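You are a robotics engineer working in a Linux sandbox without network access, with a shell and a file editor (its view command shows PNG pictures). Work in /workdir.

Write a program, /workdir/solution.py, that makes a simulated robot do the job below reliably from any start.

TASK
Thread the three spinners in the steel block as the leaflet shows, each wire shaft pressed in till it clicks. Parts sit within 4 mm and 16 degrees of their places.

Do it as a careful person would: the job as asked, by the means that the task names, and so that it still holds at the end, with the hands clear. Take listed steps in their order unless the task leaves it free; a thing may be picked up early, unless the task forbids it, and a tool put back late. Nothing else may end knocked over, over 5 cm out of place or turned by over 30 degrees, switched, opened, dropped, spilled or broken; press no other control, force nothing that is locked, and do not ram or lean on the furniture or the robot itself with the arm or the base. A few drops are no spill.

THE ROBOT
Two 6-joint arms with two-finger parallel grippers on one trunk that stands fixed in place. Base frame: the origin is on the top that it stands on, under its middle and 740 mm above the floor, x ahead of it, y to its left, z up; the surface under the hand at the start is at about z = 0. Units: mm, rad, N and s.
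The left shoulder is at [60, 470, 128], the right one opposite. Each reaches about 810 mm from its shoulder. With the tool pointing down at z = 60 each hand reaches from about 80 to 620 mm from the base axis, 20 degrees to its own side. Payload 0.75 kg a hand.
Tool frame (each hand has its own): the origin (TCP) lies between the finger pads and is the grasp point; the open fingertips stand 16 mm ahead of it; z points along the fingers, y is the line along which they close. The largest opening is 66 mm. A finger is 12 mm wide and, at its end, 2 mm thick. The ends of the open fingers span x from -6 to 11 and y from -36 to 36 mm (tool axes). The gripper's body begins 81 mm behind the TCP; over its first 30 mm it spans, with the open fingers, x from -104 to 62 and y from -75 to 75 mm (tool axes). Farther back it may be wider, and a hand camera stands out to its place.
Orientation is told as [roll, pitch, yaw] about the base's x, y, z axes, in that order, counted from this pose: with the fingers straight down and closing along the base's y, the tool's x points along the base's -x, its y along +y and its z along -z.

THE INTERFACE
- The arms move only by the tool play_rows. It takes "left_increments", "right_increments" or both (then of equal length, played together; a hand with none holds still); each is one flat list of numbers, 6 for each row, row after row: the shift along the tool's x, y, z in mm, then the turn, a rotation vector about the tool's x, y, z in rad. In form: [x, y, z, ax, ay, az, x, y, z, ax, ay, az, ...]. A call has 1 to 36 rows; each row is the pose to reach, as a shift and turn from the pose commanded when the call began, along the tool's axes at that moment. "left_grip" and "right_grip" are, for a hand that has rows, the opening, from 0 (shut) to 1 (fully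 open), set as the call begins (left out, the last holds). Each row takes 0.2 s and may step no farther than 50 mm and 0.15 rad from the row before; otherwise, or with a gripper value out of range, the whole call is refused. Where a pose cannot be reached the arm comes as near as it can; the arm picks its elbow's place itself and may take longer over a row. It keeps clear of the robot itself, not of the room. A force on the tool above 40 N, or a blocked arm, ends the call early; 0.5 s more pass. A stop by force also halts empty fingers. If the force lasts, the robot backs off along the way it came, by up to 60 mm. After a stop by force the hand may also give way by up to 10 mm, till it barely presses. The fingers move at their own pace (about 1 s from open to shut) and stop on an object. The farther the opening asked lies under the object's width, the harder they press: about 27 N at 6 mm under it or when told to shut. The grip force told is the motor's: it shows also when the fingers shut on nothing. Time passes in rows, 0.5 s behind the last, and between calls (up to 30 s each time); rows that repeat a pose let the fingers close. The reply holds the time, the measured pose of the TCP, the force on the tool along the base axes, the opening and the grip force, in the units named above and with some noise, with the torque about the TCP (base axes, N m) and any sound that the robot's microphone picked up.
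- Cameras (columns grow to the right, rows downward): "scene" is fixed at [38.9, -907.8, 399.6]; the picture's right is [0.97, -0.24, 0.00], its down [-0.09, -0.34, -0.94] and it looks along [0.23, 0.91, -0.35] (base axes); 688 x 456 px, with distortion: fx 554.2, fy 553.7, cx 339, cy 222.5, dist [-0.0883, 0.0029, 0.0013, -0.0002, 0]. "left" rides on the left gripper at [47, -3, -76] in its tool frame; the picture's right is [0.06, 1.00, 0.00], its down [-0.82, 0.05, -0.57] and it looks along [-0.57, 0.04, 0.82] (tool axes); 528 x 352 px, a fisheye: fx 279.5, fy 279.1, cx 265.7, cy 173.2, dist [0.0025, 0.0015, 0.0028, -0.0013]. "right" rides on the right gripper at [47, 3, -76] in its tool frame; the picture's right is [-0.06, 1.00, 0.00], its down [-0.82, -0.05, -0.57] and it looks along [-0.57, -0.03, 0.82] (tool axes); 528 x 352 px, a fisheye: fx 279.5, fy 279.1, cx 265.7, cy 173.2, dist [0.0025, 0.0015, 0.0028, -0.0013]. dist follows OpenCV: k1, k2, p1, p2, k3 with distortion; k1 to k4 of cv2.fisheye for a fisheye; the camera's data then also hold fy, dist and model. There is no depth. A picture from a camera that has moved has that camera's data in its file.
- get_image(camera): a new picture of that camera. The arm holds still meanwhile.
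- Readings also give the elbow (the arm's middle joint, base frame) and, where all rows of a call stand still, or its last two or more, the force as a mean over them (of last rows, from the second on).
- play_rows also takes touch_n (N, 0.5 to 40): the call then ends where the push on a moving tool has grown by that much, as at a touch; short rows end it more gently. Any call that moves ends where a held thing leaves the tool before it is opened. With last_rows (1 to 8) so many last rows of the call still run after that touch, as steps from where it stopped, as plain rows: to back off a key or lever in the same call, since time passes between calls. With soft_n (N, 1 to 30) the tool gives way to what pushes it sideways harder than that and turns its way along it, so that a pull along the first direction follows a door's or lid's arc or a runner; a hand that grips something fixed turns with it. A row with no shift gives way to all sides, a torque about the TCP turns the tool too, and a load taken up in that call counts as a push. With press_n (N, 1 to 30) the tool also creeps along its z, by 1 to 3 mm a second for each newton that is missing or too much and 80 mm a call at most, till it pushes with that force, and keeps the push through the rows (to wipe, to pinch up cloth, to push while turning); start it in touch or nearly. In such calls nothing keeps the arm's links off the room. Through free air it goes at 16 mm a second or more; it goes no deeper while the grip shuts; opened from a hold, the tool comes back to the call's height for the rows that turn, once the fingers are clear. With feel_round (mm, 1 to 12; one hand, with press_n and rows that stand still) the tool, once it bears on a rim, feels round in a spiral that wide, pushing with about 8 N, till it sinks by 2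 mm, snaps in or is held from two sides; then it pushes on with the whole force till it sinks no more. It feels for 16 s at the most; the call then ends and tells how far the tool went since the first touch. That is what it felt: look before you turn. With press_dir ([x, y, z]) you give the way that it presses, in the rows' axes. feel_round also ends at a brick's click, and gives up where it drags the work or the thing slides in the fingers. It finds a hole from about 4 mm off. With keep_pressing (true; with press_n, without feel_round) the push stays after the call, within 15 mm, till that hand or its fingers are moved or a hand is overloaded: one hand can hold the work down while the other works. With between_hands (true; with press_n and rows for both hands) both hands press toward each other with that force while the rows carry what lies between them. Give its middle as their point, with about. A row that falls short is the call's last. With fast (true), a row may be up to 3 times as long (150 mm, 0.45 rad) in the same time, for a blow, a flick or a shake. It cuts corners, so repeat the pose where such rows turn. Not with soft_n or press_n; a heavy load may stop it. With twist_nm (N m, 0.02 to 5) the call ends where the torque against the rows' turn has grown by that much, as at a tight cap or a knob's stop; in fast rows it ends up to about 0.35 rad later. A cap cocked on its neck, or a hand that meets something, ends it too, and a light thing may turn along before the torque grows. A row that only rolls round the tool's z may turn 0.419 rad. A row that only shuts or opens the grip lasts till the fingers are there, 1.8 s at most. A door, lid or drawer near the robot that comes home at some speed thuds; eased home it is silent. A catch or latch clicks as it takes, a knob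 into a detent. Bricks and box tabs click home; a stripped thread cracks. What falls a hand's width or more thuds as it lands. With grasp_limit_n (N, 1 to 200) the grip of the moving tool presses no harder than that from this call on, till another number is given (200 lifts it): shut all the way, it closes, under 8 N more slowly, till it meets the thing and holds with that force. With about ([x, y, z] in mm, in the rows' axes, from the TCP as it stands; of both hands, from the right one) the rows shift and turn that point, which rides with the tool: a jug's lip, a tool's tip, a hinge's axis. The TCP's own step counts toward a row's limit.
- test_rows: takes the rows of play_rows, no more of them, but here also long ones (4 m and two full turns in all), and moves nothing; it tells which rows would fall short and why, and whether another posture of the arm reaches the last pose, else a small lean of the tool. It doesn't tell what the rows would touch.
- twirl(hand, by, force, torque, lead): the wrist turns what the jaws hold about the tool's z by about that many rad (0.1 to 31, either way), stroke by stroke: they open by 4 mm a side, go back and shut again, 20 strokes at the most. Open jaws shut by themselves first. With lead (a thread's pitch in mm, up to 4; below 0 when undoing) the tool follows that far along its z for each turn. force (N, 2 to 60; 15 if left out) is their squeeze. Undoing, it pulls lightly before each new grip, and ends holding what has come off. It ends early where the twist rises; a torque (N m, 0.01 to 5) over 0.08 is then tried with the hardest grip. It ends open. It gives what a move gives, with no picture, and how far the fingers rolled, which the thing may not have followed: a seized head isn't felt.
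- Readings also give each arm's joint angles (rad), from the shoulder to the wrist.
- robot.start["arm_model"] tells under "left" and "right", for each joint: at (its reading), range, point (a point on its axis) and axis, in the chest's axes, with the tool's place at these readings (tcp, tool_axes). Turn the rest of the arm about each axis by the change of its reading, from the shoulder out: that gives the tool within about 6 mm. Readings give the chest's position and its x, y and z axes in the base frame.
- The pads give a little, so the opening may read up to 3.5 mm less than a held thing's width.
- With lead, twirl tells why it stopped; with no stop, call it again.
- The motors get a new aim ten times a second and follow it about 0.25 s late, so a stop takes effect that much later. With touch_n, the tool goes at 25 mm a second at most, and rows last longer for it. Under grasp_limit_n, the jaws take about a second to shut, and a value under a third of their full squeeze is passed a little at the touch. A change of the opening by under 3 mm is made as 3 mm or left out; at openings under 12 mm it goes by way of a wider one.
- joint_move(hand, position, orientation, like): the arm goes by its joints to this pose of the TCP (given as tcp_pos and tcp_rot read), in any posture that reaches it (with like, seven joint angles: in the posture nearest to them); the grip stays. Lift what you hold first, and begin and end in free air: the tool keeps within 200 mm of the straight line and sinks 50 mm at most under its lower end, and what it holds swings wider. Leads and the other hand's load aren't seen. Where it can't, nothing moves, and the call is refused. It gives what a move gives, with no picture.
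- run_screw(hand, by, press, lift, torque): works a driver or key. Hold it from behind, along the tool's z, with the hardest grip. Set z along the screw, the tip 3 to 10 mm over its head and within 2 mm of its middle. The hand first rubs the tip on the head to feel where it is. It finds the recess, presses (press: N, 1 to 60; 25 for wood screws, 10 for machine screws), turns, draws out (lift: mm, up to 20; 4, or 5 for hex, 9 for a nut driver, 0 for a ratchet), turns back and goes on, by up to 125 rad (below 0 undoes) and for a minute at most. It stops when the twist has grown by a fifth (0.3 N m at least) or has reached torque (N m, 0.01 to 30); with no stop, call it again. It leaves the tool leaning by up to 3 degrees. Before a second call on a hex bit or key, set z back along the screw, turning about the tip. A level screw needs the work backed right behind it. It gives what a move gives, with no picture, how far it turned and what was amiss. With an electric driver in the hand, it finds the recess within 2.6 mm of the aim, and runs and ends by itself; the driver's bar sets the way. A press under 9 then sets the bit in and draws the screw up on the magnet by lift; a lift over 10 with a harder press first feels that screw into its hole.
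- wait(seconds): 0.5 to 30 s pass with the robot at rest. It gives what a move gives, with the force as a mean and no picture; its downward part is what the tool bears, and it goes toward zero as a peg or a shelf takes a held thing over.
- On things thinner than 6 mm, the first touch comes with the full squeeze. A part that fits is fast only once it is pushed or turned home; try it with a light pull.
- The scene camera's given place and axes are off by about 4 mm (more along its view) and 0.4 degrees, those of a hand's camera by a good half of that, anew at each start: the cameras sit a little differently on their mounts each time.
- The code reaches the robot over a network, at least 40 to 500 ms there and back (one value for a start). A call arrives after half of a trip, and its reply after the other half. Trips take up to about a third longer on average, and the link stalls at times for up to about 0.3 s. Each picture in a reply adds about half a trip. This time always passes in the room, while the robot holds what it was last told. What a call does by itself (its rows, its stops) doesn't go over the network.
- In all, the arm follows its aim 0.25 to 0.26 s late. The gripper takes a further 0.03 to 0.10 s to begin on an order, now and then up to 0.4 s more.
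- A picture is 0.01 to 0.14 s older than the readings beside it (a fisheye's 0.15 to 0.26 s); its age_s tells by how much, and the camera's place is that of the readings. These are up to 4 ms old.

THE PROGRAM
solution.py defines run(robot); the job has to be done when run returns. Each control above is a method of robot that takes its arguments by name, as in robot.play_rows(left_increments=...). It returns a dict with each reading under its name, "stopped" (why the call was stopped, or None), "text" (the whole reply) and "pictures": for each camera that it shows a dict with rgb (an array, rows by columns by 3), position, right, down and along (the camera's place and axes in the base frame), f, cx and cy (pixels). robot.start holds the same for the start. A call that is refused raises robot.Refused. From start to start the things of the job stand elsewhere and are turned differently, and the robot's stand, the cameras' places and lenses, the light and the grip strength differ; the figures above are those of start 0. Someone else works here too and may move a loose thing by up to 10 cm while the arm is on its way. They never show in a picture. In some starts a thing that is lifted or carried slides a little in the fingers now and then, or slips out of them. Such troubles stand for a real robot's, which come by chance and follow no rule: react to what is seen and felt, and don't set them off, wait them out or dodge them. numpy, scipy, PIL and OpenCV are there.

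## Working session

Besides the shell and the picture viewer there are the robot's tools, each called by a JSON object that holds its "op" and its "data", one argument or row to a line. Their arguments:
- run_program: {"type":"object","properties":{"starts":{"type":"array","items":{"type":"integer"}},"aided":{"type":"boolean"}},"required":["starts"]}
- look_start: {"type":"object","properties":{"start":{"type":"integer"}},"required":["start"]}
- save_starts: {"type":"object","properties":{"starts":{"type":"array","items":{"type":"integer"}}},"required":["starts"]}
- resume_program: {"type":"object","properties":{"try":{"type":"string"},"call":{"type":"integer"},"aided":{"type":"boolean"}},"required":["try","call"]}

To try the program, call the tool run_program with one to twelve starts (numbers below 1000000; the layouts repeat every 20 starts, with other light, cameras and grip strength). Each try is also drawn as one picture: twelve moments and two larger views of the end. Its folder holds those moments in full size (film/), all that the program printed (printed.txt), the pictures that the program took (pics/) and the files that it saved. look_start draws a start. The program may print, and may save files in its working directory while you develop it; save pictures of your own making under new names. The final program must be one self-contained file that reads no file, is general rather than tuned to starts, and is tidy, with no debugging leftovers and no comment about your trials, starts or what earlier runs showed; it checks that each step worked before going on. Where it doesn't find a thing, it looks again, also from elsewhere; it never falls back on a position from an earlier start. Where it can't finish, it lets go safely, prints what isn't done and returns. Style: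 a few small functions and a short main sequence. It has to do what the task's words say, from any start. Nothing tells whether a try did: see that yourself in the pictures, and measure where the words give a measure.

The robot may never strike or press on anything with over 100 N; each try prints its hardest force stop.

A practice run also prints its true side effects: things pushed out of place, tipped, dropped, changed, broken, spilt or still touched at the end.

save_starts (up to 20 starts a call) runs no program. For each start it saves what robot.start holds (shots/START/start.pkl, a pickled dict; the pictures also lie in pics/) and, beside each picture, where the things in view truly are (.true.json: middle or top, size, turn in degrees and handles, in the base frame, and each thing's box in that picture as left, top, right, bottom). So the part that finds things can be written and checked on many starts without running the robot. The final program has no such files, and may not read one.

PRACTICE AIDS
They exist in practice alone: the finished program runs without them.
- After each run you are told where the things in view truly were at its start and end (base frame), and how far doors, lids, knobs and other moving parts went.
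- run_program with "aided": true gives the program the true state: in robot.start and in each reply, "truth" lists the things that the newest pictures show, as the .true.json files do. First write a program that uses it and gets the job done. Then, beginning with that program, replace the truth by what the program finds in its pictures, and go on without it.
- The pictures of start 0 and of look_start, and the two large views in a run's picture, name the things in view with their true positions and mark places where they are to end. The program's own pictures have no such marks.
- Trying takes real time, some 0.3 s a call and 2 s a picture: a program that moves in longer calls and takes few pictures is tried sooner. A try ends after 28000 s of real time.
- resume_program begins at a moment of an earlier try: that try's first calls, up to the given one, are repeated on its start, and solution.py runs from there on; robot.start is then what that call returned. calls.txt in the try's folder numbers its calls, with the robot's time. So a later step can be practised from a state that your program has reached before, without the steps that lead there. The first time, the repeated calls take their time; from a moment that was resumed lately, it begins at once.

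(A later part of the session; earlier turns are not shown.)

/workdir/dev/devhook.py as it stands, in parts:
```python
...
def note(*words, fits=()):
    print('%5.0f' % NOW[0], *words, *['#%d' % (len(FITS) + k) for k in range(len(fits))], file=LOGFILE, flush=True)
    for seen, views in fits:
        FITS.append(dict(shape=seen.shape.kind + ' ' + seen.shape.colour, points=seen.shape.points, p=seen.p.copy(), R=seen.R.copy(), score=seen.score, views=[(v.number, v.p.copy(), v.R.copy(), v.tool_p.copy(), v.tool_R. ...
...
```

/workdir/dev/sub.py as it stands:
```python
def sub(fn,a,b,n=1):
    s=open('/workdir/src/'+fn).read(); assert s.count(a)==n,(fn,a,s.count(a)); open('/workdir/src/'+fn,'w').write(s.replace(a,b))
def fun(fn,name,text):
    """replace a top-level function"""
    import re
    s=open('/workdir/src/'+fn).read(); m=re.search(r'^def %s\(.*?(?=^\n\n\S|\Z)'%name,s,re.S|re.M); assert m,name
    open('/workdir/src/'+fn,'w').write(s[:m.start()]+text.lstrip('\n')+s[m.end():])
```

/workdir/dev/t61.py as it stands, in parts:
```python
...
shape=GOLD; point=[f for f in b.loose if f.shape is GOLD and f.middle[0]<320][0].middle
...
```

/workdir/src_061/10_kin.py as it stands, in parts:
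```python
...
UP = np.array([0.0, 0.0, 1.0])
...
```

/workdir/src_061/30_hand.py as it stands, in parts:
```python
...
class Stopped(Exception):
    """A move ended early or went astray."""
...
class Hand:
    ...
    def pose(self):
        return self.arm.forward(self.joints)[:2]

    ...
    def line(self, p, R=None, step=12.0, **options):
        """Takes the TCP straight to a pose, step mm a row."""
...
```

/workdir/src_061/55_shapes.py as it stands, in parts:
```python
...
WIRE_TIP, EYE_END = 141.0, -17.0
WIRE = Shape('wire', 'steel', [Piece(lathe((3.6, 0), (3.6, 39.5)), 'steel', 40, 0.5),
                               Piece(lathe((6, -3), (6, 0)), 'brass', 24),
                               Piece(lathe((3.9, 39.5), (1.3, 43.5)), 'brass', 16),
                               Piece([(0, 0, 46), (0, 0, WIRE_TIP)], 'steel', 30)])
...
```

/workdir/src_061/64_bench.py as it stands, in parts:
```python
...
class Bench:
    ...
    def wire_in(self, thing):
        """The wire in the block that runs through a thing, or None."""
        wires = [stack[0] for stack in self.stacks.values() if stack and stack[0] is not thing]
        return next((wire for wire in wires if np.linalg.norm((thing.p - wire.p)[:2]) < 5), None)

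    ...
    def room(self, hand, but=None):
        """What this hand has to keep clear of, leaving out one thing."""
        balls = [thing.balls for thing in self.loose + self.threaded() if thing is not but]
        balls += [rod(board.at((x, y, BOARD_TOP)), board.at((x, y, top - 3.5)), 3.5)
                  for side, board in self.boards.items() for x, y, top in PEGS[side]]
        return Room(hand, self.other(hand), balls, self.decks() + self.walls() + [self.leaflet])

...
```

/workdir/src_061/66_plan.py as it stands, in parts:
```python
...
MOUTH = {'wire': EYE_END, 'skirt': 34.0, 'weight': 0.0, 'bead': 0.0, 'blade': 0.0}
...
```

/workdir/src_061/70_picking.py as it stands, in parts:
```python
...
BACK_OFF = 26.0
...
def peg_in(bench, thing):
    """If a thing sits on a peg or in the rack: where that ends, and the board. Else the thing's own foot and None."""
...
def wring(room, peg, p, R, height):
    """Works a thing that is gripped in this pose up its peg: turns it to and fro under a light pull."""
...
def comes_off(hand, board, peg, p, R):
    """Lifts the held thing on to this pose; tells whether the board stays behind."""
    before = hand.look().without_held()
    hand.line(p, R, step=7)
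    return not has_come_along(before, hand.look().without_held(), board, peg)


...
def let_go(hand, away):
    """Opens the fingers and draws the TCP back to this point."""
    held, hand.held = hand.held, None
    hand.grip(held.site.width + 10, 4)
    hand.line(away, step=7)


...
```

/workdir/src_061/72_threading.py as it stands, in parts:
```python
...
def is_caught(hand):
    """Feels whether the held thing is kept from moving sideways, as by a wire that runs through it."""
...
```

```bash
cd /workdir && ls src && cat build.sh && cat src/70_picking.py
```

```text
10_kin.py
20_cam.py
30_hand.py
40_calib.py
50_room.py
55_shapes.py
58_recipe.py
60_survey.py
62_finding.py
64_bench.py
66_plan.py
70_picking.py
72_threading.py
80_job.py
#!/bin/bash
# ./build.sh [devmain.py]  -> solution.py ; lines that end in #D are for development only
cd /workdir
if [ -n "$1" ]; then cat src/[0-8]*.py dev/devhook.py "$1" > solution.py; else cat src/[0-9]*.py | grep -v '#D$' > solution.py; fi
python3 -m py_compile solution.py && wc -l solution.py


# ---------------------------------------------------------------- picking up and laying down

BACK_OFF = 26.0
# The cost of a grasp from which on the fingers are likely to miss a blade.
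HEMMED_IN = 6.0
# The share of a sure score that will do after one, two and three rounds of pictures.
LENIENCE = (1.0, 0.8, 0.6)


def sharpen(bench, thing, views):
    """A thing's pose as close pictures show it."""
    shape, standing = thing.shape, thing.axis[2] > 0.98
    on_wire, views = bench.wire_in(thing), bench.unhidden(views, thing.middle, but=thing)
    swivel = 0.2 if not standing else {'skirt': 0.06, 'blade': (0.02, 0.02, 0.2)}.get(shape.kind, 0.003)
    options = dict(shift=6.0, swivel=swivel, blurs=CLOSE_BLURS)
    guess = upright(thing, thing.p[2]) if standing and shape.kind != 'skirt' else thing
    seen = best_fit([guess], views, **options)
    if on_wire and seen.score < 1.5 * shape.sure_score:
        seen = max(seen, find_on_wire(shape, thing.p, thing.p[2] + np.array([-5, 0, 5]), views), key=lambda s: s.score)
    elif not on_wire and (seen.score < shape.sure_score or shape.kind == 'blade'):
        guesses = [Sighting(shape, guess.p + shift, guess.R) for shift in grid((-7, 0, 7), (-7, 0, 7), 0)]
        seen = best_fit(guesses + [identify(shape, thing.middle, views)], views, **options)
    if shape.kind == 'bead' and not standing:
        seen.p, seen.R = seen.middle - thing.R @ shape.middle, thing.R
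    note('  sharpen', shape, 'score %.2f match %.2f' % (seen.score, seen.match), 'moved', seen.middle - thing.middle, 'turned %.1f' % np.degrees(np.linalg.norm(rotvec(seen.R @ thing.R.T))), 'tilt %.1f' % np.degrees(np.arccos(min(seen.axis[2], 1))), 'low %.1f' % seen.at(shape.points)[:, 2].min(), fits=[(seen, views)])  #D
    return seen


def sight_held(hand, views):
    """Updates the pose of the thing in the fingers. A swing takes clear evidence, which beads and wires don't give."""
    held, site, views = hand.held.anchor, hand.held.site, [view.in_hand() for view in views]
    if hand.opening < 0.3 * site.width:
        raise Stopped(f'the {held.shape} has left the fingers')
    up, pads = unit(hand.pose[1][2] * [1, 0, 1]), held.at(site.middle)
    options = dict(axes=np.c_[np.cross([0, 1, 0], up), [0, 1, 0], up], pivot=site.middle)
    seen = best_fit([held], views, shift=(0.35, 0.4, 1.2), swivel=(0.03, 0.003, 0.1), blurs=CLOSE_BLURS[2:], **options)
    swings, swivel = ([0], 0.003) if held.shape.kind in ('bead', 'wire') else ((-50, -25, 0, 25, 50), (0.04, 0.3, 0.1))
    guesses = [Sighting(held.shape, pads + R @ (held.p - pads) - drop * up, R @ held.R)
               for R in about(1, np.radians(swings)) for drop in (0, 4)]
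    other = best_fit(guesses, views, shift=(1.0, 0.6, 3.0), swivel=swivel, blurs=CLOSE_BLURS, **options)
    note('   loose score %.2f match %.2f' % (other.score, other.match), 'moved', (other.at(site.middle) - pads) @ options['axes'], 'turned', np.degrees(rotvec(other.R @ held.R.T)) @ options['axes'], 'TAKEN' * int(other.score > 1.3 * seen.score + 0.04))  #D
    if other.score > 1.3 * seen.score + 0.04:
        seen = other  #D
        hand.held = Held(other, site)
    else:
        hand.held = Held(seen, site, held)
    note('  held score %.2f match %.2f' % (seen.score, seen.match), 'moved', (seen.at(site.middle) - pads) @ options['axes'], 'turned', np.degrees(rotvec(seen.R @ held.R.T)) @ options['axes'], 'y %.2f' % seen.at(site.middle)[1], 'lean %.0f' % np.degrees(np.arctan2(-seen.axis[0], -seen.axis[2])), 'op', hand.opening, fits=[(seen, views)])  #D


def close_on(bench, grasp):
    """Goes to a planned grasp and shuts the fingers on the thing."""
    hand, back = grasp.hand, -grasp.R[:, 2]
    bench.room(hand).travel(hand.arm.inverse(grasp.p + BACK_OFF * back, grasp.R))
    hand.home_in(grasp.p, grasp.R, back, (17, 9, 4, 0), 0.9)
    hand.grip(0, 6, grasp_limit_n=grasp.site.force)
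    note('  shut', hand.opening, 'off', (hand.pose[0] - grasp.p) @ grasp.R, np.degrees(rotvec(grasp.R.T @ hand.pose[1])))  #D
    if not -4 - 0.15 * grasp.site.width < hand.opening - grasp.site.width < 2:
        hand.grip(grasp.opening, 4)
        hand.line(grasp.p + BACK_OFF * back, grasp.R)
        raise Stopped(f'the fingers missed the {grasp.thing.shape}')
    held = Held(grasp.thing.in_frame(*hand.pose), grasp.site)
    note('  in hand y %.1f' % held.at(grasp.site.middle)[1], fits=[(held, [])])  #D
    held.p[1] -= held.at(grasp.site.middle)[1]
    return held


def look_and_plan(bench, grasp, onward):
    """Looks at a thing from beside its grasp and plans the grasp anew; again while in doubt, or if much has changed."""
    hand, thing, views, doubts = grasp.hand, grasp.thing, [], 0
    hand.grip(grasp.opening, 3)
    for _ in range(5):
        room, behind = bench.room(hand), grasp.p - grasp.R @ (10, 0, 32)
        views += room.pictures_from(viewpoints_beside(room, few(thing.balls), behind, grasp.R, views))
        seen = sharpen(bench, thing, views)
        if seen.score < LENIENCE[doubts] * thing.shape.sure_score or not bench.admits(seen):
            doubts += 1
            if doubts == len(LENIENCE):
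                break
            continue
        moved, tipped = np.linalg.norm(seen.middle - thing.middle), seen.axis @ thing.axis < 0.9
        thing.p, thing.R = seen.p, seen.R
        before, grasp = grasp, plan_grasp(bench, hand, thing, onward, near=grasp.R)
        note('  replanned', grasp)  #D
        if grasp is None:
            return None
        if grasp.opening != before.opening:
            hand.grip(grasp.opening, 4)
        if moved > 7:
            views = []
        elif len(views) > 4 or not (tipped or np.linalg.norm(rotvec(grasp.R @ before.R.T)) > 0.4):
            return grasp
    bench.absent.append(thing)
    raise Stopped(f'the {thing.shape} is not where it was')


def peg_in(bench, thing):
    """If a thing sits on a peg or in the rack: where that ends, and the board. Else the thing's own foot and None."""
    for side, board in bench.boards.items():
        for x, y, top in PEGS[side] + RACK * (side < 0):
            peg = np.r_[board.at((x, y, 0))[:2], top]
            if thing.axis[2] > 0.95 and np.linalg.norm((peg - thing.p)[:2]) < 6.5:
                return peg, board
    return thing.p, None


def wring(room, peg, p, R, height):
    """Works a thing that is gripped in this pose up its peg: turns it to and fro under a light pull."""
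    def postures(angles, rise):
        return hand.arm.inverse(peg + rise * UP + about(2, angles) @ (p - peg), about(2, angles) @ R)

    def free_turn(turns):
        low, high = postures(turns, 6), postures(turns, height)
        gaps = np.minimum(*(room.room_at(q, hand.opening, margin=0.08) for q in (low, high)))
        free = (gaps > np.clip(gaps[0] - 1, -3, 3)) & (abs(np.diff(low, axis=0, prepend=low[:1])).max(1) < 0.5)
        return turns[max(free.cumprod().sum() - 2, 0)]

    hand = room.hand
    ends = [free_turn(np.linspace(0, end, 11)) for end in (-1.5, 0, 1.5)]
    note('   wring', np.degrees(ends), height)  #D
    for rise in np.linspace(8, max(height, 8), 28):
        hand.follow(postures(np.interp(np.sin(np.arange(1, 25) * np.pi / 12), (-1, 0, 1), ends), rise), learn=False)
        note('   wrung %.1f' % rise, hand.pose[0] - p, hand.opening)  #D


def comes_off(hand, board, peg, p, R):
    """Lifts the held thing on to this pose; tells whether the board stays behind."""
    before = hand.look().without_held()
    hand.line(p, R, step=7)
    return not has_come_along(before, hand.look().without_held(), board, peg)


def lift_clear(bench, hand, thing):
    """Lifts the held thing, in short steps while a peg runs through it, and works it off that peg if it sticks."""
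    (p, R), (peg, board), wire = hand.pose, peg_in(bench, thing), bench.wire_in(thing)
    tight = max(peg[2] - thing.p[2] - MOUTH[thing.shape.kind], 0)
    if board:
        for rise in np.linspace(0, tight + 2, int(tight / 5) + 2)[1:]:
            hand.line(p + rise * UP, R, step=2, learn=False)
            note('   lift', rise.round(), hand.pose[0] - p - rise * UP)  #D
        if not comes_off(hand, board, peg, p + (tight + 18) * UP, R):
            hand.line(p, R, step=3, learn=False)
            wring(bench.room(hand), peg, p, R, tight + 2)
            if not comes_off(hand, board, peg, p + (tight + 18) * UP, R):
                hand.line(p, R, step=3, learn=False)
                let_go(hand, p - BACK_OFF * R[:, 2])
                raise Stopped(f'the {thing.shape} sticks on its peg')
    top = wire.p[2] + WIRE_TIP if wire else peg[2]
    hand.line(p + max(top - thing.p[2] + 14, tight + 18, 32) * UP, R, step=7)


def sight_hole(bench, hand, bead):
    """Finds which way the hole points in a bead that may have rolled, from as many sides as that takes."""
    places, views = bead.middle * [1, 1, 0] + grid((-10, 0, 10), (-10, 0, 10), 1), []
    places[:, 2] = np.max([slab.half[2] * (slab.gap(places) < 0) for slab in bench.decks() + bench.walls()], 0)
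    guesses = [Sighting(bead.shape, place, np.eye(3)) for place in places]
    hand.grip(45, 4)
    for wanted in (1.0, 0.5, 0.4, 0.3, 0.2):
        room = bench.room(hand)
        views += room.pictures_from(viewpoints_beside(room, few(bead.balls), *side_view(room, bead, views), views))
        clear = bench.unhidden(views, bead.middle, but=bead)
        seen = best_fit(guesses, clear, shift=(6, 6, 0.5), swivel=0.003, blurs=CLOSE_BLURS)
        axis, sign = hole_of(seen, clear)
        note('  hole %.2f score %.2f' % (sign, seen.score), seen.p, 'tilt %.0f azimuth %.0f' % tuple(np.degrees([np.arccos(axis[2]), np.arctan2(axis[1], axis[0])])), fits=[(seen, clear)])  #D
        if seen.score > LENIENCE[-1] * bead.shape.sure_score:
            bead.R = about(2, np.arctan2(axis[1], axis[0])) @ about(1, np.arccos(axis[2]))
            bead.p = seen.middle - bead.R @ bead.shape.middle
            if sign > wanted:
                return


def pick_up(bench, planned, onward):
    """Takes a loose thing and lifts it off whatever it is on, unless a close look speaks against the planned grasp."""
    hand, thing = planned.hand, planned.thing
    if thing.shape.kind == 'bead' and not peg_in(bench, thing)[1] and not bench.wire_in(thing):
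        sight_hole(bench, hand, thing)
    grasp = look_and_plan(bench, planned, onward)
    if cost_of(grasp) > max(planned.cost + 3, HEMMED_IN):
        park(bench, hand)
        return False
    bench.missed.append(grasp)
    hand.held, hand.source = close_on(bench, grasp), thing
    bench.loose.remove(thing)
    lift_clear(bench, hand, thing)
    sight_held(hand, [hand.look()])
    bench.missed.pop()
    return True


def resting_places(bench, hand):
    """Poses on the bare table for the held thing, the likely best first: in free room, its top to the shoulder."""
    held, shape, room, arm = hand.held, hand.held.shape, bench.room(hand), hand.arm
    spots = grid(np.arange(150, 480, 30), np.arange(-480, 481, 30), 8)
    free = np.min([room.to_balls(spots, room.balls)] + [slab.gap(spots) for slab in room.slabs], 0)
    way = (arm.shoulder - spots)[:, :2]
    cost = np.where(free > 35, short_of(free, 70, 20) + ((np.linalg.norm(way, axis=1) - 390) / 80) ** 2, np.inf)
    cost += short_of(420, abs(spots[:, :2]).max(1), 30)
    tilts = np.radians([tilt for tilt, _ in RESTS[shape.kind]])
    swerves, askews = np.arange(-9, 9) * np.pi / 9, (0, -0.3, 0.3, -0.8, 0.8, -1.5, 1.5)
    k, swerve, tilt, askew, fall = grid(np.argsort(cost)[:14], swerves, tilts, askews, (1.5, 5, 9)).T
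    k = k.astype(int)
    axes = about(2, np.arctan2(way[k, 1], way[k, 0]) + swerve + np.pi * (tilt < 0)) @ about(1, tilt + askew)
    feet = spots[k] - apply(axes, shape.middle)
    feet[:, 2] = fall - (axes[:, 2] @ shape.points.T).min(1)
    q = arm.inverse(*held.tool_pose(feet, axes))
    total = cost[k] + room_cost(room, q, held.site.width + 8, -1.0) + arm.strain(q)
    total += (tilt != 0) * (1 + 2 * swerve ** 2) + 1.5 * fall + 30 * abs(askew)
    return [Sighting(shape, feet[j], axes[j]) for j in np.argsort(total)[:12:2] if np.isfinite(total[j])]


def lay_down(bench, hand, rate=None):
    """Puts the held thing on the bare table, or a wire back where it stood; rate gives the cost of a place."""
    held = hand.held
    places = [hand.source] if held.shape is WIRE else resting_places(bench, hand)
    if not places:
        raise Stopped(f'no place to lay the {held.shape} down')
    place = min(places, key=rate) if rate else places[0]
    p, R = held.tool_pose(place.p, place.R)
    note('  lay down', place.p, 'tilt %.0f' % np.degrees(np.arccos(place.axis[2])))  #D
    bench.room(hand).travel(hand.arm.inverse(p + 32 * UP, R))
    for above in (22, 17, 12, 5, 0):
        hand.line(p + above * UP, R, step=4, learn=above > 5)
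        if hand.pose[0][2] > p[2] + above + 6:
            break
    bench.loose.append(held.from_frame(*hand.pose))
    let_go(hand, hand.pose[0] - BACK_OFF * R[:, 2])


def let_go(hand, away):
    """Opens the fingers and draws the TCP back to this point."""
    held, hand.held = hand.held, None
    hand.grip(held.site.width + 10, 4)
    hand.line(away, step=7)


def park(bench, hand):
    bench.room(hand).travel(parked(hand))


def best_grasp(bench, things, onward):
    """The best grasp of any of these things, with the nearer hand if that does well; onward gives a hand's rating."""
    best = None
    for hand in sorted(bench.hands, key=lambda h: min(np.linalg.norm(t.p - h.arm.shoulder) for t in things)):
        if best is None or best.cost > 5:
            for thing in things:
                best = plan_grasp(bench, hand, thing, onward(hand), limit=best.cost if best else 25) or best
    return best


def cost_of(grasp):
    return grasp.cost if grasp else np.inf


def rating(bench, thing, onward):
    """Rates another place for a thing by the best grasp that it would allow there."""
    def rate(place):
        loose, bench.loose = bench.loose, [other for other in bench.loose if other is not thing]
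        grasp, bench.loose = best_grasp(bench, [place], onward), loose
        return cost_of(grasp)
    return rate


def fetch(bench, colour, shape):
    """Gets a thing into a hand in a way that lets it be threaded; one that lies awkwardly is moved elsewhere first."""
    def onward(hand):
        return threading_cost(bench, hand, colour)

    def anyhow(hand):
        return lambda held: 0.0

    for worst in (7.0, 9.0, 11.0, 15.0, 25.0):
        things = [thing for thing in bench.loose if thing.shape is shape]
        things = [thing for thing in things if np.linalg.norm((thing.p - bench.hole(colour))[:2]) < 5] or things
        if not things:
            raise Stopped(f'no {shape} in sight')
        grasp = best_grasp(bench, things, onward)
        note(' plan', grasp)  #D
        shift = None if cost_of(grasp) < worst else best_grasp(bench, things, anyhow)
        if cost_of(grasp) < max(worst, min(cost_of(shift), HEMMED_IN) + 2):
            if pick_up(bench, grasp, onward(grasp.hand)):
                return grasp.hand
        elif shift:
            note(' shift', shift)  #D
            if pick_up(bench, shift, anyhow(shift.hand)):
                lay_down(bench, shift.hand, rating(bench, shift.thing, onward))
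                park(bench, shift.hand)
    raise Stopped(f'no way to grasp the {shape}')
```

```bash
cd /workdir && cat src/72_threading.py && cat dev/sub.py
```

```text
# ---------------------------------------------------------------- threading

# Where to try, ahead of and beside the place that the pictures give; each round begins with new pictures.
SEARCH = [[(0, 0), (-1.4, 0), (1.4, 0)], [(0, 0), (-2.7, 0), (2.7, 0)], [(0.7, 1.5), (-0.7, -1.5), (-4, 0), (4, 0)],
          [(0, 0), (-1.4, 1.3), (1.4, -1.3), (-2.7, -1), (2.7, 1)]]


def plan_descent(bench, hand, colour):
    """The held thing's axes on the way down at this station, and how far above its seat to let go."""
    cost, heading, above = best_descent(bench, bench.room(hand), colour, hand.held)
    note('  descent cost %.1f heading %.0f above %.0f' % (cost, np.degrees(heading_error(bench, heading)), above))  #D
    if np.isinf(cost):
        raise Stopped(f'no way to bring the {hand.held.shape} down as it is held')
    return about(2, heading), above


def find_hole(bench, colour, views):
    """Updates the block's place from close pictures of one hole; tells whether they show it."""
    guess = Sighting(Shape('hole', colour, marks(colour, STATIONS[colour])), bench.block.p, bench.block.R)
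    seen = fit(guess, views, (3.0, 3.0, 0.7), (1e-3, 1e-3, 0.02), CLOSE_BLURS)
    note('  target match %.2f' % seen.match, 'moved', seen.middle - guess.middle, 'spread', seen.spread[:3], fits=[(seen, views)])  #D
    found = seen.match > 0.2 and seen.spread[:2].max() < 1.0
    if found:
        bench.block = upright(Sighting(BLOCK, seen.p, seen.R), seen.p[2])
    return found


def find_tip(bench, colour, views, bare):
    """Updates a wire's place from close pictures of its bare end; tells whether they show it."""
    shift, count = find_line(views, bare[0], bare[-1], 2.2 if len(bench.stacks[colour]) == 1 else 1.5)
    note('  target match %.2f' % (count / 10), 'moved', shift, fits=[(Sighting(Shape('tip', colour, [Piece(bare[[0, -1]], 'steel', 30)]), shift, np.eye(3)), views)])  #D
    for thing in bench.stacks[colour] if count > 1 else ():
        thing.p = thing.p + shift
    return count > 1


def take_aim(bench, hand, colour, axes):
    """Looks at the station from several sides, and updates its place and that of the thing in the fingers."""
    room, shape, entry, views = bench.room(hand), hand.held.shape, entry_of(bench, colour), []
    p, R = hand.held.tool_pose(entry + (12 - min(MOUTH[shape.kind], 0)) * UP, axes)
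    bare = min(entry[2] - seat_of(bench, colour)[2] - 2, 50)
    points = entry + (lathe((4.8, 0))[::6] if shape is WIRE else np.linspace(-bare * UP, 0, 6))
    for count in (2 if shape is WIRE else 3, 2, 2):
        views += room.pictures_from(viewpoints_beside(room, points, p, R, views, count))
        sight_held(hand, views[-count:])
        past = [view.without_held() for view in views]
        if find_hole(bench, colour, past) if shape is WIRE else find_tip(bench, colour, past, points):
            return
    raise Stopped(f'the {colour} station is not where it was')


def is_caught(hand):
    """Feels whether the held thing is kept from moving sideways, as by a wire that runs through it."""
    (p, R), ends = hand.pose, []
    for side in (5, -5):
        hand.line(p + side * R[:, 1], R, step=2.5, learn=False, hold=2)
        ends.append((hand.pose[0] - p) @ R[:, 1])
    hand.line(p + np.mean(ends) * R[:, 1], R, step=2.5, learn=False, hold=2)
    note('   apart', np.r_[ends[0] - ends[1], np.mean(ends)], hand.pose[0] - p)  #D
    return ends[0] - ends[1] < 7.4 and np.linalg.norm((hand.pose[0] - p)[:2]) < 2.8


def enter(hand, mouth, axes):
    """Lowers the mouth of the held thing through this point; tells whether it went in, and rises again if not."""
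    p, R = hand.held.tool_pose(mouth - MOUTH[hand.held.shape.kind] * UP, axes)
    hand.home_in(p + 2.5 * UP, R, UP, (8, 3.5, 0), 0.7)
    note('  hover', hand.pose[0] - p)  #D
    for depth in (2, 5.5, 9.5):
        hand.line(p - depth * UP, R, step=1.6, learn=False)
        note('   depth', depth, hand.pose[0] - p + depth * UP)  #D
        if hand.pose[0][2] > p[2] - depth + 4:
            break
    else:
        if hand.held.shape is WIRE or is_caught(hand):
            return True
    hand.line(p + 14 * UP, R, step=4, learn=False)
    return False


def search(bench, hand, colour):
    """Gets the held thing started on its wire, or a wire in its hole; tells how far above its seat to let go."""
    mouth = MOUTH[hand.held.shape.kind]
    for tries in SEARCH:
        take_aim(bench, hand, colour, plan_descent(bench, hand, colour)[0])
        (axes, above), anchor = plan_descent(bench, hand, colour), hand.held.anchor
        p, R = hand.held.tool_pose(entry_of(bench, colour) + (max(18, 14 + mouth) - mouth) * UP, axes)
        bench.room(hand).travel(hand.arm.inverse(p + 6 * (mouth > 0) * UP, R))
        if mouth > 0:
            hand.home_in(p, R, UP, (4, 0), 2.0)
        for ahead, aside in tries:
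            if enter(hand, entry_of(bench, colour) + ahead * unit(np.cross(R[:, 1], UP)) + aside * R[:, 1], axes):
                return above
            sight_held(hand, [hand.look()])
            if hand.held.anchor is not anchor:
                break
        hand.line(p + 6 * UP, R, step=7)
    raise Stopped(f'the {hand.held.shape} does not go in')


def put_on(bench, hand, colour):
    """Brings the held thing onto its wire, or a wire into its hole, lowers it to its seat and lets go."""
    shape, hand.clicked = hand.held.shape, False
    above = search(bench, hand, colour)
    start, R = hand.pose
    p = start + (seat_of(bench, colour)[2] + above - hand.held.from_frame(start, R).p[2]) * UP
    hand.line(p + 3 * UP if start[2] > p[2] + 6 else start, R, step=7, learn=False)
    hand.line(p, R, step=2, learn=False)
    note('  seated', hand.pose[0] - p, hand.opening)  #D
    if np.linalg.norm((hand.pose[0] - p)[:2]) > 3.5:
        raise Stopped(f'the {shape} is pushed aside on its way down')
    try:
        if shape is WIRE:
            hand.bear_down(35)
            hand.ease_off()
    finally:
        let_go(hand, hand.pose[0] - BACK_OFF * R[:, 2] if shape is WIRE else start + 28 * UP)


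def on_station(bench, hand, colour, shape, seat, but=None, lenient=True):
    """Looks for a shape at a station, on this seat or anywhere above it; from more sides while in doubt."""
    views, top = [], seat[2] if shape is WIRE else entry_of(bench, colour)[2] - MOUTH[shape.kind]
    turns = about(2, np.radians(np.arange(0, 360, 30 if shape.kind == 'blade' else 360)) - heading_error(bench, 0.0))
    for share, highest in zip(LENIENCE if lenient else (1.2, 1.1), (seat[2], top, top)):
        heights, room = np.arange(seat[2], highest + 5, 6), bench.room(hand)
        spot = Sighting(shape, seat + min(heights.mean() - seat[2], 15) * UP, turns[0])
        sweep = [Sighting(shape, seat, R).balls[::3] for R in turns]
        room.balls = np.vstack([room.balls, rod(spot.p, np.r_[seat[:2], top + 5], 6), *sweep])
        for q in viewpoints_beside(room, few(spot.balls), *side_view(room, spot, views), views):
            clear = room.room_at(hand.joints[None], hand.opening)[0] > 10
            views += (room if clear else bench.room(hand)).pictures_from([q])
        seen = find_on_wire(shape, seat, heights, bench.unhidden(views, spot.middle, but))
        if shape is WIRE and seen.score < 0.8 * shape.sure_score:
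            seen = find_in_hole(seat, views[-2:])
        note('  on station score %.2f match %.2f' % (seen.score, seen.match), 'off', seen.p - seat, 'tilt %.1f' % np.degrees(np.arccos(min(seen.axis[2], 1))), 'heading %.1f' % np.degrees(heading_error(bench, seen.heading)), fits=[(seen, views)])  #D
        aside = np.linalg.norm((seen.p - seat)[:2])
        there = aside < 12 if shape is WIRE else aside < 7 and seen.p[2] < top + 3
        if there and seen.score > share * shape.sure_score:
            return seen
    return None


# ---------------------------------------------------------------- turning the blades

HEADING_TOLERANCE = np.radians(6.0)


def best_arc(bench, room, thing, held):
    """Postures that turn a held blade on its wire toward its heading, as far as there is room, and what is left."""
    arm, error, arcs = room.hand.arm, heading_error(bench, thing.heading), []
    for angle in (-error, np.sign(error) * 2 * np.pi - error):
        turns = np.linspace(0, angle, int(abs(angle) / 0.09) + 2)
        p, R = held.tool_pose(thing.p, about(2, turns) @ thing.R)
        q, back = arm.inverse(p, R), arm.inverse(p - BACK_OFF * R[..., 2], R)
        free = arm.allows(q, 0.06) & arm.allows(back, 0.06) & (abs(np.diff(q, axis=0, prepend=q[:1])).max(1) < 0.4)
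        count = free.cumprod().sum()
        tight = [room_cost(room, at[:count], held.site.width + 8, -1.0) for at in (q, back)]
        cost = arm.strain(q[:count]) + np.maximum(*tight)
        count = max((cost < 9).cumprod().sum(), 1)
        arcs.append((q[:count], abs(angle - turns[count - 1]) + 0.05 * abs(angle)))
        if count == len(turns):
            break
    return min(arcs, key=lambda arc: arc[1])


def turn_blade(bench, colour, thing):
    """Grips a threaded blade, turns it toward the heading that the leaflet shows, lets go and looks at it."""
    def onward(hand):
        room = bench.room(hand, but=thing)
        return lambda held: 5 * best_arc(bench, room, thing, held)[1]

    grasp = best_grasp(bench, [thing], onward)
    note(' turn', grasp, 'by %.0f' % -np.degrees(heading_error(bench, thing.heading)))  #D
    grasp = grasp and look_and_plan(bench, grasp, onward(grasp.hand))
    if grasp is None:
        raise Stopped(f'no way to grasp the {thing.shape}')
    hand = grasp.hand
    hand.held = close_on(bench, grasp)
    try:
        hand.follow(best_arc(bench, bench.room(hand, but=thing), thing, hand.held)[0], learn=False)
        thing.R = hand.held.from_frame(*hand.pose).R
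        note('  turned to %.0f' % np.degrees(heading_error(bench, thing.heading)))  #D
    finally:
        let_go(hand, hand.pose[0] - BACK_OFF * hand.pose[1][:, 2])
    sight_blade(bench, hand, colour, thing)


def sight_blade(bench, hand, colour, thing):
    seat = seat_of(bench, colour, bench.stacks[colour].index(thing))
    seen = on_station(bench, hand, colour, thing.shape, seat, but=thing)
    if seen is None:
        raise Stopped(f'the {thing.shape} is not on the {colour} wire')
    thing.p, thing.R = seen.p, seen.R
    park(bench, hand)
def sub(fn,a,b,n=1):
    s=open('/workdir/src/'+fn).read(); assert s.count(a)==n,(fn,a,s.count(a)); open('/workdir/src/'+fn,'w').write(s.replace(a,b))
def fun(fn,name,text):
    """replace a top-level function"""
    import re
    s=open('/workdir/src/'+fn).read(); m=re.search(r'^def %s\(.*?(?=^\n\n\S|\Z)'%name,s,re.S|re.M); assert m,name
    open('/workdir/src/'+fn,'w').write(s[:m.start()]+text.lstrip('\n')+s[m.end():])
```

```bash
cd /workdir && python3 - <<'E'
import sys; sys.path.insert(0,'dev')
from sub import sub, fun
sub('72_threading.py', """        if hand.held.shape is WIRE or is_caught(hand):
            return True
""", """        if hand.held.shape is WIRE or np.linalg.norm((hand.pose[0] - p)[:2]) < 2.6 and is_caught(hand):
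            return True
""")
sub('70_picking.py', "np.linspace(8, max(height, 8), 28)", "np.linspace(8, max(height, 8), 34)")
fun('70_picking.py','lift_clear','''
def lift_clear(bench, hand, thing):
    """Lifts the held thing, in short steps while a peg runs through it; tells whether it had to be worked off."""
    (p, R), (peg, board), wire = hand.pose, peg_in(bench, thing), bench.wire_in(thing)
    tight, stuck = max(peg[2] - thing.p[2] - MOUTH[thing.shape.kind], 0), False
    if board:
        for rise in np.linspace(0, tight + 2, int(tight / 5) + 2)[1:]:
            hand.line(p + rise * UP, R, step=2, learn=False)
            note('   lift', rise.round(), hand.pose[0] - p - rise * UP)  #D
        stuck = not comes_off(hand, board, peg, p + (tight + 18) * UP, R)
    if stuck:
        hand.line(p, R, step=3, learn=False)
        wring(bench.room(hand), peg, p, R, tight + 5)
        if not comes_off(hand, board, peg, p + (tight + 21) * UP, R):
            hand.line(p, R, step=3, learn=False)
            let_go(hand, p - BACK_OFF * R[:, 2])
            raise Stopped(f'the {thing.shape} sticks on its peg')
    top = wire.p[2] + WIRE_TIP if wire else peg[2]
    hand.line(p + max(top - thing.p[2] + 14, tight + 21 * stuck + 18 * (not stuck), 32) * UP, R, step=7)
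    return stuck
''')
E
sed -n '/^def lift_clear/,/^def sight_hole/p' src/70_picking.py; cat src/80_job.py; cat dev/m9.py; cat dev/resume.txt; grep -n "=====" runs/061_start256/log.txt | head -30
```

```text
def lift_clear(bench, hand, thing):
    """Lifts the held thing, in short steps while a peg runs through it; tells whether it had to be worked off."""
    (p, R), (peg, board), wire = hand.pose, peg_in(bench, thing), bench.wire_in(thing)
    tight, stuck = max(peg[2] - thing.p[2] - MOUTH[thing.shape.kind], 0), False
    if board:
        for rise in np.linspace(0, tight + 2, int(tight / 5) + 2)[1:]:
            hand.line(p + rise * UP, R, step=2, learn=False)
            note('   lift', rise.round(), hand.pose[0] - p - rise * UP)  #D
        stuck = not comes_off(hand, board, peg, p + (tight + 18) * UP, R)
    if stuck:
        hand.line(p, R, step=3, learn=False)
        wring(bench.room(hand), peg, p, R, tight + 5)
        if not comes_off(hand, board, peg, p + (tight + 21) * UP, R):
            hand.line(p, R, step=3, learn=False)
            let_go(hand, p - BACK_OFF * R[:, 2])
            raise Stopped(f'the {thing.shape} sticks on its peg')
    top = wire.p[2] + WIRE_TIP if wire else peg[2]
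    hand.line(p + max(top - thing.p[2] + 14, tight + 21 * stuck + 18 * (not stuck), 32) * UP, R, step=7)
    return stuck


def sight_hole(bench, hand, bead):


# ---------------------------------------------------------------- the job

ATTEMPTS = 7


def get_ready(bench):
    """Surveys the table, calibrates both arms on its pictures and finds the things."""
    for hand in bench.hands:
        hand.sync()
    views = survey(bench.hands)
    spots, misfit = calibrate(bench.hands, views)
    for hand in bench.hands:
        hand.grey = table_grey([view for view in views if view.hand is hand])
    bench.leaflet = find_leaflet(spots)
    bench.take_stock(views)
    bench.level()
    note('ready: misfit %.2f' % misfit, len(spots), len(bench.loose))  #D


def get_clear(bench, hand):
    """Lifts a hand from wherever it has stopped, lays down what it still holds and parks it."""
    if hand.held is None or hand.opening < 0.3 * hand.held.site.width:
        hand.held = None
        hand.grip(max(hand.opening + 4, 16), 4)
    (p, R), top = hand.pose, SURVEY_HEIGHT + (20 if hand.held else 0)
    for _ in range(2):
        path = hand.arm.inverse(grid(p[0], p[1], np.arange(hand.pose[0][2], top, 10)), R)
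        path = path[hand.arm.allows(path, -0.02).cumprod() > 0]
        if len(path) > 1:
            with suppress(OutOfReach):
                hand.follow(path, learn=False)
    hand.sync()
    if hand.held:
        lay_down(bench, hand)
    park(bench, hand)


def start_afresh(bench):
    """Frees both hands and finds everything anew."""
    for hand in sorted(bench.hands, key=lambda h: h.pose[0][2]):
        get_clear(bench, hand)
    bench.surveys += 1
    bench.take_stock(survey(bench.hands, bench.surveys))


def with_retries(bench, action):
    """Does an action; after a mishap the table is surveyed again and the action is told so."""
    for attempt in range(ATTEMPTS):
        try:
            if attempt:
                start_afresh(bench)
            return action(attempt > 0)
        except Stopped as why:
            print('Trouble:', why)
            note('!!!!!', why, [f.name for f in traceback.extract_tb(why.__traceback__)[1:]])  #D
    raise Stopped(f'given up after {ATTEMPTS} attempts')


def nearer_hand(bench, colour):
    return min(bench.hands, key=lambda hand: np.linalg.norm(bench.hole(colour) - hand.arm.shoulder))


def is_seated(bench, hand, colour, shape, lenient):
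    """Looks whether a thing has come to its seat and books it there; one that is short of it counts as loose."""
    seat = seat_of(bench, colour)
    seen = on_station(bench, hand, colour, shape, seat, lenient=lenient)
    seated = seen and seen.p[2] < seat[2] + (3.3 if shape.kind == 'blade' else 4.5)
    seated = seated and (shape is not WIRE or seen.axis[2] > 0.99 and any(h.clicked for h in bench.hands))
    if seen:
        bench.loose = [thing for thing in bench.loose if np.linalg.norm((thing.p - seat)[:2]) > 12]
        seen = upright(seen, seen.p[2]) if shape is WIRE and seen.axis[2] > 0.99 else seen
        (bench.stacks[colour] if seated else bench.loose).append(seen)
    park(bench, hand)
    return seated


def add_part(bench, colour, shape):
    """Threads one thing, or presses one wire in."""
    def attempt(again):
        nonlocal brought
        if len(bench.stacks[colour]) > count:
            return
        if brought and is_seated(bench, nearer_hand(bench, colour), colour, shape, lenient=False):
            return bench.take_stock(bench.views)
        hand, brought = fetch(bench, colour, shape), True
        put_on(bench, hand, colour)
        if not is_seated(bench, hand, colour, shape, lenient=True):
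            raise Stopped(f'the {shape} has not come to its seat')

    count, brought = len(bench.stacks[colour]), False
    for hand in bench.hands:
        hand.clicked = False
    with_retries(bench, attempt)


def align_blades(bench, colour, look_first=False):
    """Turns the blade on this wire, if there is one, till it points as the leaflet shows."""
    def attempt(again):
        if again or look_first:
            sight_blade(bench, nearer_hand(bench, colour), colour, thing)
        for _ in range(6):
            if abs(heading_error(bench, thing.heading)) < HEADING_TOLERANCE * (2 if look_first else 1):
                return
            turn_blade(bench, colour, thing)
        raise Stopped(f'the {thing.shape} does not turn')

    for thing in bench.stacks[colour]:
        if thing.shape.kind == 'blade':
            with_retries(bench, attempt)


def thread_spinners(bench):
    for step in STEPS:
        for colour in sorted(step, key=lambda c: -np.linalg.norm(bench.hole(c) - bench.hands[0].arm.shoulder)):
            add_part(bench, colour, step[colour])
            if step[colour].kind == 'blade':
                align_blades(bench, colour)
    for colour in STATIONS:
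        align_blades(bench, colour, look_first=True)


def give_up(bench, why):
    """Tells what is missing and gets the hands empty and out of the way."""
    print(f'Not finished: {why}.')
    for colour in STATIONS:
        print(f'Missing at the {colour} label:', ', '.join(map(str, bench.missing(colour))) or 'no part')
    for hand in bench.hands:
        try:
            if bench.block:
                get_clear(bench, hand)
        except Stopped as trouble:
            print(f'The {hand.name} hand stays where it is: {trouble}.')


def run(robot):
    bench = Bench((Hand(robot, 'left'), Hand(robot, 'right')))
    try:
        get_ready(bench)
        thread_spinners(bench)
        print('The three spinners are threaded.')
    except Stopped as why:
        give_up(bench, why)

_get_ready, _add_part, _align, _run, BENCH, TURNS = get_ready, add_part, align_blades, run, [], {}
def get_ready(bench):
    BENCH.append(bench)
    if not resumed(bench.hands[0].robot, bench): _get_ready(bench)
def add_part(bench, colour, shape):
    TURNS[colour] = TURNS.get(colour, 0) + 1
    if len(bench.stacks[colour]) < TURNS[colour]:
        checkpoint(bench); note('=====', colour, shape, 'cpu %.0f calls %d' % (time.process_time(), NOW[1])); _add_part(bench, colour, shape)
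def align_blades(bench, colour, **k):
    checkpoint(bench); note('===== align', colour, k); _align(bench, colour, **k)
def run(robot):
    try: _run(robot)
    except Exception: note(traceback.format_exc()); print(traceback.format_exc()[-600:])
    finally: dump(BENCH[0])
035_start1562:  132 ===== purple steel wire cpu 26 calls 62
32:  250 ===== green steel wire cpu 29 calls 110
62:  342 ===== orange steel wire cpu 32 calls 156
91:  439 ===== purple purple skirt cpu 34 calls 207
111:  529 ===== green green skirt cpu 37 calls 247
142:  654 ===== orange orange skirt cpu 41 calls 304
174:  830 ===== purple brass weight cpu 52 calls 378
276: 1395 ===== green brass weight cpu 58 calls 584
296: 1488 ===== orange brass weight cpu 62 calls 626
318: 1597 ===== purple white bead cpu 66 calls 675
342: 1713 ===== green yellow bead cpu 70 calls 730
366: 1813 ===== orange black bead cpu 75 calls 776
389: 1906 ===== purple purple bead cpu 80 calls 819
413: 1995 ===== green gold blade cpu 83 calls 863
443: 2123 ===== align green {}
452: 2184 ===== orange gold blade cpu 96 calls 944
472: 2283 ===== align orange {}
473: 2283 ===== purple silver blade cpu 102 calls 986
498: 2393 ===== align purple {}
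506: 2455 ===== green red bead cpu 110 calls 1062
530: 2550 ===== orange white bead cpu 115 calls 1106
556: 2654 ===== purple red bead cpu 120 calls 1155
580: 2738 ===== align purple {'look_first': True}
582: 2751 ===== align green {'look_first': True}
584: 2767 ===== align orange {'look_first': True}
```

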